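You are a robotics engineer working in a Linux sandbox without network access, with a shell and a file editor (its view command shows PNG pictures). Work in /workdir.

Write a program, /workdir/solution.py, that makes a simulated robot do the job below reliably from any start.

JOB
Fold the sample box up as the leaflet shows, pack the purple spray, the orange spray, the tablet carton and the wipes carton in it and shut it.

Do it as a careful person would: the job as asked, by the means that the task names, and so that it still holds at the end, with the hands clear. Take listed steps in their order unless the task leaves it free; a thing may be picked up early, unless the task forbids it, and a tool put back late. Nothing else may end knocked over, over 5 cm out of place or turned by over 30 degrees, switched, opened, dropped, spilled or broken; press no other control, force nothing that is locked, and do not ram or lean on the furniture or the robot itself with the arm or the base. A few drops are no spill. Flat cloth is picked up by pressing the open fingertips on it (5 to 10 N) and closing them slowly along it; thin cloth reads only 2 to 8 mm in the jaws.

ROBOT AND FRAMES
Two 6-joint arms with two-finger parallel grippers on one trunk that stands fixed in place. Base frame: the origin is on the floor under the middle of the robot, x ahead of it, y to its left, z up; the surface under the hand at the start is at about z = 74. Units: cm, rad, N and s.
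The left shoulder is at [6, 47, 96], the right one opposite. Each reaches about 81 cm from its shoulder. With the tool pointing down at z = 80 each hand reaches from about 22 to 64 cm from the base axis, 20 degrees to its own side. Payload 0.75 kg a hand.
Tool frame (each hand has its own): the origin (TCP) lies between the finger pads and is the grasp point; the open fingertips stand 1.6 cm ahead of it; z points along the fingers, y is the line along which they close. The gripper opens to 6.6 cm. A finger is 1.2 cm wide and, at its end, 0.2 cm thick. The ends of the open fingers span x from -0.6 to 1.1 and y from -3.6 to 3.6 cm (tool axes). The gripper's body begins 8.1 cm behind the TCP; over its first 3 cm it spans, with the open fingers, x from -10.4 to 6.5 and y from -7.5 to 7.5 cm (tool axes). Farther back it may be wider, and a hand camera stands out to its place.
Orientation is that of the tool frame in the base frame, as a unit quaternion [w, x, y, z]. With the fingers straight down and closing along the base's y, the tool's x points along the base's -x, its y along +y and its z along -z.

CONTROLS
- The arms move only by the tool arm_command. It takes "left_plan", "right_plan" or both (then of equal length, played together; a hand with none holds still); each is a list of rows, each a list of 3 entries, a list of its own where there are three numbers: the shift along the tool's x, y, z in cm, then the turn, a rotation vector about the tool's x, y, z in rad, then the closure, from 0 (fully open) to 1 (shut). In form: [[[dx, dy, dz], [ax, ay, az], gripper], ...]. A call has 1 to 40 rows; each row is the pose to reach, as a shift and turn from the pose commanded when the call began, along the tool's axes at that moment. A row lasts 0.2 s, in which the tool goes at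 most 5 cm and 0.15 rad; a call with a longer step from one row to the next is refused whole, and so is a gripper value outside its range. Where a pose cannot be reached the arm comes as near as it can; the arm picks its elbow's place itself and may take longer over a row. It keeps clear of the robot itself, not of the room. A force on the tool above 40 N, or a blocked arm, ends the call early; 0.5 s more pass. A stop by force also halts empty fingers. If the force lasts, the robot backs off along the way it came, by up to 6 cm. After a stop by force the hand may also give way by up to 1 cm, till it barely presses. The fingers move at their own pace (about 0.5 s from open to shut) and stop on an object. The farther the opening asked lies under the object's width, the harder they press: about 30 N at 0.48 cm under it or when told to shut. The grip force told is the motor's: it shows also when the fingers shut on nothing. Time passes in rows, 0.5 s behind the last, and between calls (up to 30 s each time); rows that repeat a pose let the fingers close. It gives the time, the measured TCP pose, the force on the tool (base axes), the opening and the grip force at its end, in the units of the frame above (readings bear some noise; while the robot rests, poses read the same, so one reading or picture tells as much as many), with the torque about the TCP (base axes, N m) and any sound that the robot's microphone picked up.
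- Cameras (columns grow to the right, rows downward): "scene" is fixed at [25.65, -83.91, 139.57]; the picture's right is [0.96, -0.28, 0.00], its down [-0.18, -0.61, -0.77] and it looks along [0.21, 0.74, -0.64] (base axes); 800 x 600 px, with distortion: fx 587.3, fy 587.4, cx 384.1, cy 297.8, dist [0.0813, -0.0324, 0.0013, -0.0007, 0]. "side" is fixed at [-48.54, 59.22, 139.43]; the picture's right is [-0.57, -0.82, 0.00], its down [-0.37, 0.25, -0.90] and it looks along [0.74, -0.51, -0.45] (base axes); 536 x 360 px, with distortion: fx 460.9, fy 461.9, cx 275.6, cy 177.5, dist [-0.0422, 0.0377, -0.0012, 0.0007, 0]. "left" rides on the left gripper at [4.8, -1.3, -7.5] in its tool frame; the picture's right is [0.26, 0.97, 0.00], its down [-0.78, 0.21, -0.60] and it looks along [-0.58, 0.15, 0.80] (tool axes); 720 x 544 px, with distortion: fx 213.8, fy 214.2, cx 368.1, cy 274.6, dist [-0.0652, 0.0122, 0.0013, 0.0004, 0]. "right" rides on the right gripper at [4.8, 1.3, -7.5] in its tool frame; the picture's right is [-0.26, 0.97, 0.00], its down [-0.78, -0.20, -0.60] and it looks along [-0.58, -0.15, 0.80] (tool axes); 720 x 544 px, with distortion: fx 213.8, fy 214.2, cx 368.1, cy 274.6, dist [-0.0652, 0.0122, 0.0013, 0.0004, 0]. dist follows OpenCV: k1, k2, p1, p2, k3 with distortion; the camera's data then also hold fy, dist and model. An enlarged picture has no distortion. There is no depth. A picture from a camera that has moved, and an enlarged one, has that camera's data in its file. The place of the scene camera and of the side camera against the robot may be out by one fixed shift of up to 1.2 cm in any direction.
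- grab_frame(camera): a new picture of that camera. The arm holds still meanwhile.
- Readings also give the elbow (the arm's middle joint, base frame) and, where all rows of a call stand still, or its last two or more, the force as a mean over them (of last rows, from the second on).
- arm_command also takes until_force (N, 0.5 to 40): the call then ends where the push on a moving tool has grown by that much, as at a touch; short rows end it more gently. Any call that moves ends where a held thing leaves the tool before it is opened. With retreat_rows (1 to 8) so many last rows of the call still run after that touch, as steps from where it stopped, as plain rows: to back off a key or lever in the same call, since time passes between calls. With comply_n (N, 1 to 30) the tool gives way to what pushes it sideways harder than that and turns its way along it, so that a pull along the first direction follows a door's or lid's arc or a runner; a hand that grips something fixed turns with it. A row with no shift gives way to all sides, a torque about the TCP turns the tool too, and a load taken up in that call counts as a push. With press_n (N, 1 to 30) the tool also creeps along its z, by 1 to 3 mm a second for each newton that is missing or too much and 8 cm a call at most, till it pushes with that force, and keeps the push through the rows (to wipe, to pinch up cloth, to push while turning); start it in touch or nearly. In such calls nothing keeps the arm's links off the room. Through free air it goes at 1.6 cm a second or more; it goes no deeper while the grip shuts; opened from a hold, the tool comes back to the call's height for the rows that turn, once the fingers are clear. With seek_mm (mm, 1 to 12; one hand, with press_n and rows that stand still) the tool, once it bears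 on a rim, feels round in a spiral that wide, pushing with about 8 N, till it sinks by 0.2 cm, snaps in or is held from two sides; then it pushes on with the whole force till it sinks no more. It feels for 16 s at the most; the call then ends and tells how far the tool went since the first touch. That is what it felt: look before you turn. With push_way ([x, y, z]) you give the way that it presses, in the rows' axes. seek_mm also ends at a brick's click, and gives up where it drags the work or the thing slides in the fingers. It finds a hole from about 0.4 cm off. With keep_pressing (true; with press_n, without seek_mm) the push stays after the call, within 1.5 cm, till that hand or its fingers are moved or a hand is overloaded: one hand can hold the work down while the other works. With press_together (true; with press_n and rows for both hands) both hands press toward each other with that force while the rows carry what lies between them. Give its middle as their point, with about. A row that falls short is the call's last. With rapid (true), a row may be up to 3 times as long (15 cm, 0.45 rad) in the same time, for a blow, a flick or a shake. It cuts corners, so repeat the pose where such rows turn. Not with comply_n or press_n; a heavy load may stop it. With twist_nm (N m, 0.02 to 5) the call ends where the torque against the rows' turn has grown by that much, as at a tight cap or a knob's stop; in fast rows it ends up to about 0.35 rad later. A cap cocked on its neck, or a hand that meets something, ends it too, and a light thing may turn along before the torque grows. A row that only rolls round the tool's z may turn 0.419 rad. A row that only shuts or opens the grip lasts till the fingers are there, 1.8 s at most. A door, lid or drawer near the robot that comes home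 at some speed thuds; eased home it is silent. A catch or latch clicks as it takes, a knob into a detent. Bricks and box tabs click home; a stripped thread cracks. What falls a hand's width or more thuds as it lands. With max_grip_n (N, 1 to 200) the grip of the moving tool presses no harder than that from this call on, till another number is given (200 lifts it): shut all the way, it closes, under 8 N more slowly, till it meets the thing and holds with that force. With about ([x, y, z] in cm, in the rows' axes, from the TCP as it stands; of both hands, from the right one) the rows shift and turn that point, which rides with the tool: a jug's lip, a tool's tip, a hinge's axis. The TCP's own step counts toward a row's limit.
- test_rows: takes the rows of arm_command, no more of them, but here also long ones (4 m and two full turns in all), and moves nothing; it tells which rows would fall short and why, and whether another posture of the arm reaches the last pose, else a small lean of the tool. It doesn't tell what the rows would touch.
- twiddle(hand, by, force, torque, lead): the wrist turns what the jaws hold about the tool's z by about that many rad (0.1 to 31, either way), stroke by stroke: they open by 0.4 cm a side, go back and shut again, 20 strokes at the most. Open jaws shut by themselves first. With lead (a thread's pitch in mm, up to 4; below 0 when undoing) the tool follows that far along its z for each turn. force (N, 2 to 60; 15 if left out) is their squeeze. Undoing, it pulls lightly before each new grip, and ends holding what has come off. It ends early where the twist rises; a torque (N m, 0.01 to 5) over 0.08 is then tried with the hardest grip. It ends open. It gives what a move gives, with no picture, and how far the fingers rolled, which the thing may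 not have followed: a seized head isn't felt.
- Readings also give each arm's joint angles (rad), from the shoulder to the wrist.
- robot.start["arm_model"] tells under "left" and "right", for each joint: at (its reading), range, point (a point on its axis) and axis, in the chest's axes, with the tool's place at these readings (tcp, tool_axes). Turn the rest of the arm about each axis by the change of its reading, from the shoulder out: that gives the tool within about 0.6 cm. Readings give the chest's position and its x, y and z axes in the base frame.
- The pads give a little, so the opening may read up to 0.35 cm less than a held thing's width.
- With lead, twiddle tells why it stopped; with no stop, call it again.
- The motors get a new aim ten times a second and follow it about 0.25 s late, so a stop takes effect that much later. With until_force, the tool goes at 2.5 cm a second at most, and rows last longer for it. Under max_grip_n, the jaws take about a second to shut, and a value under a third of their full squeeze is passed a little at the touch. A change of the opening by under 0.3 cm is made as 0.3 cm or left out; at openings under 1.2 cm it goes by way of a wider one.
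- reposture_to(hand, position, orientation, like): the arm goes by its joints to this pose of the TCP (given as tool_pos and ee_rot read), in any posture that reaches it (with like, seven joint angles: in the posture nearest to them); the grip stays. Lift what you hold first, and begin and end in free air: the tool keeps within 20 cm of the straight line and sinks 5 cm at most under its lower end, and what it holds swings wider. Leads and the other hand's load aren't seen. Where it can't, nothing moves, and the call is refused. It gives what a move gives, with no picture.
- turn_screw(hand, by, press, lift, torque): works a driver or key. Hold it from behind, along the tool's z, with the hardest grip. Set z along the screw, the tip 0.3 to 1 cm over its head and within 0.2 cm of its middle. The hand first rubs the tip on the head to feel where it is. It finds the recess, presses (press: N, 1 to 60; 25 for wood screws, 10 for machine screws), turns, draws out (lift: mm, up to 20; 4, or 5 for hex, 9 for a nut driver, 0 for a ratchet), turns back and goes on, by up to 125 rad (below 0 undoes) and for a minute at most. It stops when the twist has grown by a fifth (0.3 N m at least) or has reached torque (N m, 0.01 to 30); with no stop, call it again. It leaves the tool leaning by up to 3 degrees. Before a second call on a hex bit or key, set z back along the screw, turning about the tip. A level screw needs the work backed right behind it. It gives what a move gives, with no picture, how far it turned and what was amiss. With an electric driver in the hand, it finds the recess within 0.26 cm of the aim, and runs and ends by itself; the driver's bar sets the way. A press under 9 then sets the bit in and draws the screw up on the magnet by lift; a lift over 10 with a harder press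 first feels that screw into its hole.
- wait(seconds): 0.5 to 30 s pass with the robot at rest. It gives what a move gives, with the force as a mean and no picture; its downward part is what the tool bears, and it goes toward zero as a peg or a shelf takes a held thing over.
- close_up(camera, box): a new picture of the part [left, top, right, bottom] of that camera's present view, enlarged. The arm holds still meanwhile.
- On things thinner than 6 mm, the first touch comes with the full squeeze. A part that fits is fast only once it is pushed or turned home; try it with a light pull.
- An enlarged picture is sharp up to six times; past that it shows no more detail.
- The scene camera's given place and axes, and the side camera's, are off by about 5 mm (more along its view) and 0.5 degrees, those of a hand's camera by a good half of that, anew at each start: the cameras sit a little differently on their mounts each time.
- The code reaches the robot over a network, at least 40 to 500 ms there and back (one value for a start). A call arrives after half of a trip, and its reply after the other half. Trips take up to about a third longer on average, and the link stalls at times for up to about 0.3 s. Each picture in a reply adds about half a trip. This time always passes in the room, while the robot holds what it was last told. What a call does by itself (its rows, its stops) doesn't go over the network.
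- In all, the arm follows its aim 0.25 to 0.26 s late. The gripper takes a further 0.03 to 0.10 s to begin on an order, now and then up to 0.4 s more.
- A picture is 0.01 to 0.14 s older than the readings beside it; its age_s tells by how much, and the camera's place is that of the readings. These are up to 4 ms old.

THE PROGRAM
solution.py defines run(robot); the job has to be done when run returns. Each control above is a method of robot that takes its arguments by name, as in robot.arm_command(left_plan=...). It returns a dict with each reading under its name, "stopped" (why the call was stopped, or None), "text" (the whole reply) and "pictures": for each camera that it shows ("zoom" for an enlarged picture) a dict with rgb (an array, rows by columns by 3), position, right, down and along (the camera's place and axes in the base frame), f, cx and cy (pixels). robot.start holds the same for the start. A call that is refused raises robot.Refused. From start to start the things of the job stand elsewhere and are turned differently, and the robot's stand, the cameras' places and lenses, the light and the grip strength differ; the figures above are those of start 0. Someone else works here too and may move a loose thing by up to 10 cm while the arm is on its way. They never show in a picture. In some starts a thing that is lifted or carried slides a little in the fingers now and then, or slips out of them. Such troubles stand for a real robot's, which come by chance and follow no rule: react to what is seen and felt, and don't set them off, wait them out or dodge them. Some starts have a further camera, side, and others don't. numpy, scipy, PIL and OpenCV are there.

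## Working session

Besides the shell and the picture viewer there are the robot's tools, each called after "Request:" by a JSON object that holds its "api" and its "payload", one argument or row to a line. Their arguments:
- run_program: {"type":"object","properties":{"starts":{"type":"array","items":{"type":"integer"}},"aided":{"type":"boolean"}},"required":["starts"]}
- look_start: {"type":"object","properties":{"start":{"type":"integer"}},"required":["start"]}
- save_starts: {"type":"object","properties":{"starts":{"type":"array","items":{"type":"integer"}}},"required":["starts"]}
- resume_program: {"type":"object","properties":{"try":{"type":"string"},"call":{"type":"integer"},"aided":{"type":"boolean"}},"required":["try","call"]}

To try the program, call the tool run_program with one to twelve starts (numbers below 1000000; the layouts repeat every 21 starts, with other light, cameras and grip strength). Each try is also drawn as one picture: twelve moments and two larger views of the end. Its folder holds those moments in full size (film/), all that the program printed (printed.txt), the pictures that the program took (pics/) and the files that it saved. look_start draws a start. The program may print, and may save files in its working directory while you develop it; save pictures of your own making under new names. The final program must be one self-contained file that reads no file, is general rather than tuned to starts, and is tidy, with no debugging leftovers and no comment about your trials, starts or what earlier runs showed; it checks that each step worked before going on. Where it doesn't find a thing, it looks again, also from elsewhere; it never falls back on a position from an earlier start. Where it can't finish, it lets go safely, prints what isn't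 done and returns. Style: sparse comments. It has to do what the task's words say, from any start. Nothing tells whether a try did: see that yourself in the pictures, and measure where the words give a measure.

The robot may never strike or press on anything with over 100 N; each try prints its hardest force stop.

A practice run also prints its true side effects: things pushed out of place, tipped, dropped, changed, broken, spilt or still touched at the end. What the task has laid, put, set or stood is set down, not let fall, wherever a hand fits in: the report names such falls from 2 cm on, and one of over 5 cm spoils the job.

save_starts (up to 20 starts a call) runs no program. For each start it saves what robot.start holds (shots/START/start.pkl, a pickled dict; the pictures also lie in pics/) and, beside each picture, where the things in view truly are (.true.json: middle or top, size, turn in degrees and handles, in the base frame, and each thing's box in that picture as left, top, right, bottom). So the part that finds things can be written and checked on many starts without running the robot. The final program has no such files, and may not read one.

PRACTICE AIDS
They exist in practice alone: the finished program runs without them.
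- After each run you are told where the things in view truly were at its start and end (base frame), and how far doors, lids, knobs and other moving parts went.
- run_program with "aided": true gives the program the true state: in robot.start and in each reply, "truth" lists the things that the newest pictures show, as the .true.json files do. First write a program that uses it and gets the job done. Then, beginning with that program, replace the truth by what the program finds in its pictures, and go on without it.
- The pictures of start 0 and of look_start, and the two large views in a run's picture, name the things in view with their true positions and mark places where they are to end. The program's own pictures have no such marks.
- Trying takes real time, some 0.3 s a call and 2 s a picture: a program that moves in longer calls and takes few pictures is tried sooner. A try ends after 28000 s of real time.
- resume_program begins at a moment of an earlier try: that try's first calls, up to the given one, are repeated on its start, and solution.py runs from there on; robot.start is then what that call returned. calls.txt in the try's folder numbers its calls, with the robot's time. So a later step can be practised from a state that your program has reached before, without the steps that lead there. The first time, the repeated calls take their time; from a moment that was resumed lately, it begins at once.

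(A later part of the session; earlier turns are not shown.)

```bash
cd /workdir && cat src/j_fold.py
```

```text
# ---------------------------------------------------------------- folding

class Folder(Worker):
    lid_home, pushed = False, 0

    def angle(self, *names):
        return sum(self.plan.box.angles[name] for name in names)

    @staticmethod
    def ears(side):
        return ['fore ear' + side[-1], 'rear ear' + side[-1]]

    def stroke(self, name, spots, goal):
        """Roll a flap toward the angle goal, as far as one stroke goes."""
        def options():
            strokes = [Stroke(self.plan.box, [name], goal, along) for along in spots]
            return [stroke.option(0.1 * rank + (lean / (12 if stroke.flat else 30)) ** 2, lean, side)
                    for rank, stroke in enumerate(strokes) for lean in LEANS for side in (1, -1)]

        hand, option, *_ = self.prepare(options)
        dip, go = (-3.0, -3.7, -2.3)[len(self.plan.failed) % 3], self.plan.go
        stroke = Stroke(self.plan.box, [name], goal, *option.args, dip)
        peak = self.plan.peak(hand, self.plan.box.poses([stroke.pressed(*key) for key in stroke.course]))
        stroke.extra = np.clip(33 - self.plan.caution - peak, -5, 6)
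        self.worked = [name] + self.ears(name) * bool(name in SIDES and stroke.bent > 135)
        note(f'stroke {hand} {name} {option.args} plan {stroke.bent:.0f} peak {peak:.0f} dip {dip}') #DEBUG
        (self.peel if stroke.flat else self.roll_on)(hand, stroke)
        note(f'  op {self.body.opening(hand)}({stroke.course[-1][2]:.2f}) {self.body.squeeze(hand):.0f}N', [name]) #DEBUG
        self.body.arm[hand].want = self.body.arm[hand].want._replace(w=self.body.opening(hand))
        go(hand, stroke.way_out(self.body.opening(hand)), max_grip_n=200)
        self.let_up(hand)
        self.see(hand, {name: max(rest_of(stroke.bent), stroke.start)})
        if self.angle(name) < min(stroke.start + 3, 7):
            self.plan.failed.append(self.chosen)
        return stroke.bent

    def peel(self, hand, stroke):
        """The outer fingertip slides along the table into the flat flap's edge; the hand rolls once the grip has built up."""
        self.come_down(hand, stroke.beside(0.7))
        self.feel(hand, [stroke.beside(0.7)])
        stroke.foot = stroke.foot - stroke.out * 0.4
        self.plan.go(hand, [stroke.beside(gap, 2) for gap in (1.1, 0, 0)] + [stroke.pressed(0, stroke.level, OPEN)], step=0.4)
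        self.plan.go(hand, [stroke.pressed(*key)._replace(w=stroke.lengths[0] - 0.2) for key in stroke.course[:1] * 9 + stroke.course],
                     max_grip_n=min(12.5, 0.62 * (PIN_FORCE - 1 + stroke.extra)))

    def roll_on(self, hand, stroke):
        """The outer finger comes under the raised flap; the grip is light till the flap stands steeply between the fingers."""
        near = stroke.pose(stroke.level, stroke.course[0][2] + 0.2)
        self.press(hand, near, PIN_FORCE + stroke.extra, stroke.pose(stroke.level, OPEN))
        # as the jaws close about their middle, the pin takes the card along
        stroke.foot = stroke.foot + stroke.out * 0.1
        early = [stroke.pressed(*key, 0.6) for key in stroke.course if key[0] - key[1] < 70]
        late = [stroke.pressed(*key, 0.2) for key in stroke.course[len(early):]]
        for poses, grip in ((early[:1] * 7 + early, 5.5), (late, 28)):
            if poses:
                self.plan.go(hand, poses, max_grip_n=grip)

    def raise_flap(self, name, spots, low, high):
        """Bend a crease farther and farther till it rests between low and high degrees."""
        wanted, self.plan.failed, utmost = (low + high) / 2, [], 0
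        goal = min(wanted / SET + YIELD, MOST_BENT - 6)
        for _ in range(14):
            if self.angle(name) >= low or utmost == 2:
                break
            if (self.attempt(self.stroke, name, spots, goal) or 0) > goal - 3:
                utmost += goal == MOST_BENT
                goal = min(goal + (wanted - self.angle(name)) / SET, MOST_BENT)
        if self.angle(name) < low - 15:
            raise Trouble(f'the {name} does not stay up')

    def sweep_ear(self, ear):
        """One hand holds the floor down while the other takes the ear round."""
        def options():
            return [option for heading, lean, tilt, side in itertools.product((0, 15, 30, 45), (14, 24, 34, 42), (0, 12), (1, -1))
                    for option in Sweep(ear, heading, lean, tilt, side).options(self.plan.box, ((lean - 30) / 12) ** 2 + abs(heading - 20) / 30)]

        end = PANELS[ear].out[1]
        spots = [(0, -end * 4), (-np.sign(PANELS[ear].hinge[0]) * 4, -end * 3), (0, -end * 7), (0, 0)]
        choice = self.prepare(options, HANDS, lambda: floor_holds(spots), [ear])
        before, self.worked = self.plan.box, [PANELS[ear].parent, ear]
        angles, poses = choice.option.args.course(before, 22)
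        note(f'sweep {choice.hand} {ear} cost {choice.option.cost:.2f} h{choice.option.args.heading} {np.degrees(np.arctan(choice.option.args.slant))}', [ear, PANELS[ear].parent]) #DEBUG
        self.hold_down(choice)
        self.come_down(choice.hand, poses[0], 0.3)
        self.plan.go(choice.hand, poses, step=1.0)
        note('  bent', self.worked) #DEBUG
        self.plan.go(choice.hand, [pose for pose, angle in zip(poses, angles) if angle > 72][::-1], step=1.5)
        self.let_up(choice.hand)
        self.let_up(other(choice.hand))
        self.see(choice.hand, {ear: 90})
        if np.linalg.norm(self.plan.box.origin - before.origin) > 1.2 or abs(self.plan.box.yaw - before.yaw) > 4:
            raise Stopped(f'the box has slid while the {ear} was folded')
        return True

    def fold_ear(self, ear):
        """An ear that has only caught on the floor looks folded too, so it counts only after a clean sweep."""
        self.plan.failed, sweeps = [], 0
        for _ in range(8):
            if self.attempt(self.sweep_ear, ear):
                sweeps += 1
                if self.angle(ear) > (84, 80, 70)[min(sweeps, 3) - 1]:
                    return
        raise Trouble(f'the {ear} does not stay in')

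    def straighten(self, side, tilt):
        """Pinch a side wall, with the fingers leaning inward by tilt."""
        hand, option, *_ = self.prepare(lambda: self.wall_grips(side[-1], tilt))
        grip, self.worked = option.poses[0], [side] + self.ears(side) * bool(self.angle('front') < 80)
        note(f'straighten {hand} {side}') #DEBUG
        self.come_down(hand, grip)
        self.plan.go(hand, [grip, grip._replace(w=0.0), grip._replace(w=0.0), grip], max_grip_n=200)
        self.let_up(hand)
        note('  eased', SIDES + WINGS) #DEBUG
        self.see(hand, {side: 89 + 0.7 * min(tilt, 0)})

    def prise_front(self):
        """One hand lifts the box by a side wall, so that the other gets a finger under the front flap."""
        def options():
            return [Prise(along * sign, lean, side).option((lean / 30) ** 2 + (8 - along) / 3, mark)
                    for mark, sign in (('+', 1), ('-', -1)) for along in (8.0, 2.5) for lean in LEANS[:7] for side in (1, -1)]

        choice = self.prepare(options, HANDS, lambda: wall_grips('+-', 0))
        hand, holder, poses, go = choice.hand, other(choice.hand), choice.option.args.poses, self.plan.go
        self.worked = FRONT_CHAIN + SIDES
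        note(f'prise {hand} {choice.hold.team} {choice.option.args.along} {choice.option.args.lean}') #DEBUG
        self.come_down(hand, poses[0])
        go(hand, poses[:1])
        grip = choice.hold.poses[0]
        self.come_down(holder, grip)
        shut = grip._replace(w=0.0)
        go(holder, [grip, shut, shut, shifted(shut, UP * 2.8)], step=1.0, max_grip_n=200)
        go(hand, poses[1:2], step=0.7)
        go(holder, [shut, shut._replace(push=-UP * 14)], step=1.0)
        note('  down', FRONT_CHAIN + SIDES) #DEBUG
        go(hand, poses[2:], step=1.0)
        note('  up', FRONT_CHAIN + SIDES + FORE_EARS) #DEBUG
        go(hand, poses[-2:4:-1] + [shifted(poses[5], EY * 2.5)], step=1.5)
        self.let_up(hand)
        go(holder, [shut, grip, grip])
        self.let_up(holder)
        self.see(hand, {'front': rest_of(58)})

    def roll_front(self):
        """Take the front wall up and the inner wall over, and press it down till its tabs click."""
        def options():
            return [Roll(self.plan.box, 0, lean, side).option((lean / 30) ** 2) for lean in LEANS for side in (1, -1)]

        choice = self.prepare(options, HANDS, lambda: floor_holds([(0, -3), (0, -5.5), (4, -3), (-4, -3)]))
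        hand, chosen, go, self.body.clicks = choice.hand, choice.option.args, self.plan.go, 0
        roll = Roll(self.plan.box, chosen.along, chosen.lean, chosen.side)
        self.worked = FRONT_CHAIN + SIDES
        note(f'roll {hand} {chosen.lean}') #DEBUG
        self.hold_down(choice, PIN_FORCE)
        self.come_down(hand, roll.poses[0])
        for first in range(2, len(roll.poses), 5):
            go(hand, roll.poses[first:first + 5], step=1.0, max_grip_n=30)
            note(f'  op {self.body.opening(hand)} {self.body.squeeze(hand):.0f}N', FRONT_CHAIN) #DEBUG
        for _ in range(3):
            # rolling the pinch back lifts the tabs off the floor, on which they would jam
            go(hand, [roll.pinch(6)] * 4 + [roll.pinch(tilt) for tilt in (3, 0, -3, -5, -5)], max_grip_n=200)
            note(f'  pinch op {self.body.opening(hand)} {self.body.squeeze(hand):.0f}N', FRONT_CHAIN) #DEBUG
            if self.body.opening(hand) < 1.25:
                break
            go(hand, [roll.pinch(-5, w=2.6)] * 2 + [roll.pinch(6, w=2.6)])
        go(hand, [roll.pinch(0), roll.pinch(4)])
        go(hand, [roll.pinch(4)] * 3, max_grip_n=10)
        for force, depth in ((13, 0), (17, 0.3), (19, 0.7), (19, 1.2)):
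            go(hand, [shifted(roll.pinch(4), -UP * depth)._replace(push=-UP * force)] * 2)
            note(f'  seat op {self.body.opening(hand)} clicks {self.body.clicks}', FRONT_CHAIN) #DEBUG
            if self.body.clicks >= 2:
                self.worked = []
                self.plan.box = self.plan.box.folded({**LOCKED, **dict.fromkeys(SIDES + FORE_EARS, 90.0)})
                break
        go(hand, [shifted(roll.pinch(4, w=2.4), -UP * depth)] * 2, max_grip_n=200)
        self.let_up(hand)
        self.let_up(other(hand))
        self.see(hand, {'front': 50, 'rim': 54, 'inner': 59} if self.worked else {})

    def front_locked(self):
        return self.body.clicks >= 2 and self.angle('front') > 84 and self.angle('rim', 'inner') > 160

    def close_front(self):
        for side in SIDES:
            if self.angle(side) < 86:
                self.attempt(self.straighten, side, 3)
        if self.angle('front') < 12:
            self.prise_front()
        else:
            self.roll_front()

    def spread_sides(self, degrees):
        """The lid's wings would land on side walls that lean inward."""
        for side in SIDES:
            self.attempt(self.straighten, side, -degrees)

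    def lift_lid(self):
        """Bend the back wall's crease, so that it is the first to give when the lid is pushed."""
        def options():
            return [Lift(self.plan.box, mark, side, top, top - less).option(((88 - top) / scale) ** 2 + (top - less) / 30)
                    for mark, side, top, less in itertools.product('+-', (1, -1), (88, 78, 68), (62, 54, 46))]

        def holds():
            ways, where = (wall_holds, self.plan.box) if self.plan.packed else (floor_holds, [(0, -2), (-5, -1), (5, -1), (-5.5, 2), (5.5, 2)])
            return [hold._replace(team=top) for top in (88, 78, 68) for hold in ways(where, [{}, {'back': top, 'lid': 5}, {}])]

        scale = 8 if self.angle('back') < 10 else 2.5
        choice = self.prepare(options, HANDS, holds)
        hand, go = choice.hand, self.plan.go
        lift, self.worked = Lift(self.plan.box, *choice.option.args), ['back', 'lid']
        note(f'lift {hand} {lift.args}') #DEBUG
        self.hold_down(choice)
        grip = shifted(lift.poses[0], 0)
        self.come_down(hand, grip._replace(w=2.5))
        go(hand, [grip._replace(w=2.5)] + [grip] * 5, max_grip_n=12)
        go(hand, lift.poses, step=1.5)
        note(f'  top op {self.body.opening(hand)}', self.worked + WINGS + REAR_EARS) #DEBUG
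        loose = shifted(lift.poses[10], 0)._replace(w=2.5)
        go(hand, lift.poses[:9:-1], step=1.5)
        go(hand, [loose, loose, shifted(loose, -loose.R[:, 2] * 4)], step=1.5, max_grip_n=200)
        self.plan.box = self.plan.box.folded({'back': rest_of(lift.args[2]) - 15})
        self.let_up(hand)
        self.let_up(other(hand))
        self.see(hand)

    def push_lid(self):
        """The right hand takes the lid over and then backs the box; the left one tucks the flap in and presses the lid home."""
        choice = self.prepare(self.pushes, ['right'], self.tucks)
        go, chosen, tuck, poses = self.plan.go, choice.option.args, choice.hold.args, self.plan.box.poses
        push, self.worked = Push(self.plan.box, chosen.lean, chosen.side, chosen.tilt), LID_CHAIN
        note(f'push {chosen.lean} {chosen.tilt} {tuck.lean} {tuck.tilt}', self.worked + WINGS + REAR_EARS) #DEBUG
        self.hold_down(choice)
        self.come_down('right', push.first)
        self.pushed += 1
        go('right', push.sweep(push.start, Push.AJAR), step=1.5)
        ajar = self.plan.box.folded(lid_state(Push.AJAR))
        gain = sum(view.cover(ajar) - view.cover(self.plan.box) for view in map(self.eyes.view, [*self.eyes.fixed, *HANDS]))
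        note(f'  ajar {gain:.0f}', self.worked + WINGS + SIDES) #DEBUG
        if push.start < 90 and gain < 0:
            raise Stopped('the lid has not come over')
        self.plan.box = self.plan.box.folded({name: max(rest_of(ajar.angles[name]), self.angle(name)) for name in ('back', 'lid')})
        go('left', [shifted(tuck.rim, UP * 0.4), shifted(tuck.rim, [0, 3.5, 2.0]), tuck.ready])
        self.plan.nudge['left'] = 0.0
        go('left', tuck.catch, step=1.0)
        go('right', [push.place((-5.0, 12.0), -32, 0.0), push.behind(1.5, 8.0), push.behind(1.5), push.behind(0.3)], step=1.5)
        note('  caught', self.worked) #DEBUG
        trim = np.zeros(3)
        for keys in (tuck.keys[1:3], tuck.keys[3:]):
            way = [tuck.pose(*key) for key in keys]
            for _ in range(3):
                self.body.move({'left': poses([pose._replace(p=pose.p + trim) for pose in way]),
                                'right': poses([push.behind(0.15, force=3.5)])}, step=0.5)
                way = way[-1:]
                short = np.minimum(way[0].p - self.plan.box.local(self.body.pose('left').p), 0) * [0, 1, 1]
                note(f'  tuck {short}', self.worked) #DEBUG
                if short.min() > -0.25:
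                    break
                trim = trim + 0.7 * short
        self.body.move({'left': poses([tuck.on_lid(total, 4) for total in (169, 171, 174)]), 'right': poses([push.behind(0.3)])}, step=0.5)
        note('  rolled', self.worked) #DEBUG
        go('left', [tuck.on_lid(180, 7)], step=1.0)
        go('left', [tuck.on_lid(182, 12)] * 2)
        note(f'  pressed {self.too_high("left"):.2f}', self.worked + WINGS) #DEBUG
        self.lid_home = abs(self.too_high('left')) < 0.7
        go('right', [push.behind(2.0), push.behind(4.0, 14.0)])
        go('left', [tuck.on_lid(180), tuck.on_lid(180, gap=7)], step=1.0)
        self.plan.box = self.plan.box.folded({**lid_state(180), 'flap': 86})
        for hand in HANDS:
            self.plan.park(hand)
        self.body.read(self.body.robot.wait(seconds=10))
        self.worked = ['lid']
        self.see('left')

    def fold(self):
        """The leaflet's steps up to the open box."""
        for side in SIDES:
            self.raise_flap(side, (0, 3, -3, 5.5, -5.5), 87, 101)
        for ear in FORE_EARS + REAR_EARS:
            self.fold_ear(ear)
        if not self.until(self.front_locked, self.close_front, 8):
            raise Trouble('the front wall does not lock')
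        for wing in WINGS:
            self.raise_flap(wing, (0, 2, -2), 87, 99)
        # a flap that springs back this far rubs on the front wall, which is what keeps the lid shut
        self.raise_flap('flap', (0, 3, -3), 54, 68)
        self.spread_sides(SPREAD)
        self.until(lambda: self.angle('back', 'lid') > 20, self.lift_lid, 4)
        if self.angle('back', 'lid') < 15:
            raise Trouble('the back wall does not stay up')

    def close_lid(self):
        self.worked = LID_CHAIN
        self.see(HANDS[0])
        if self.angle('back', 'lid') < 15:
            return self.lift_lid()
        if self.pushed:
            self.spread_sides(SPREAD + 3 * min(self.pushed, 2))
        self.push_lid()

    def shut(self):
        if not self.until(lambda: self.lid_home and self.angle('back', 'lid') > 175, self.close_lid, 7):
            raise Trouble('the lid does not stay shut')
```

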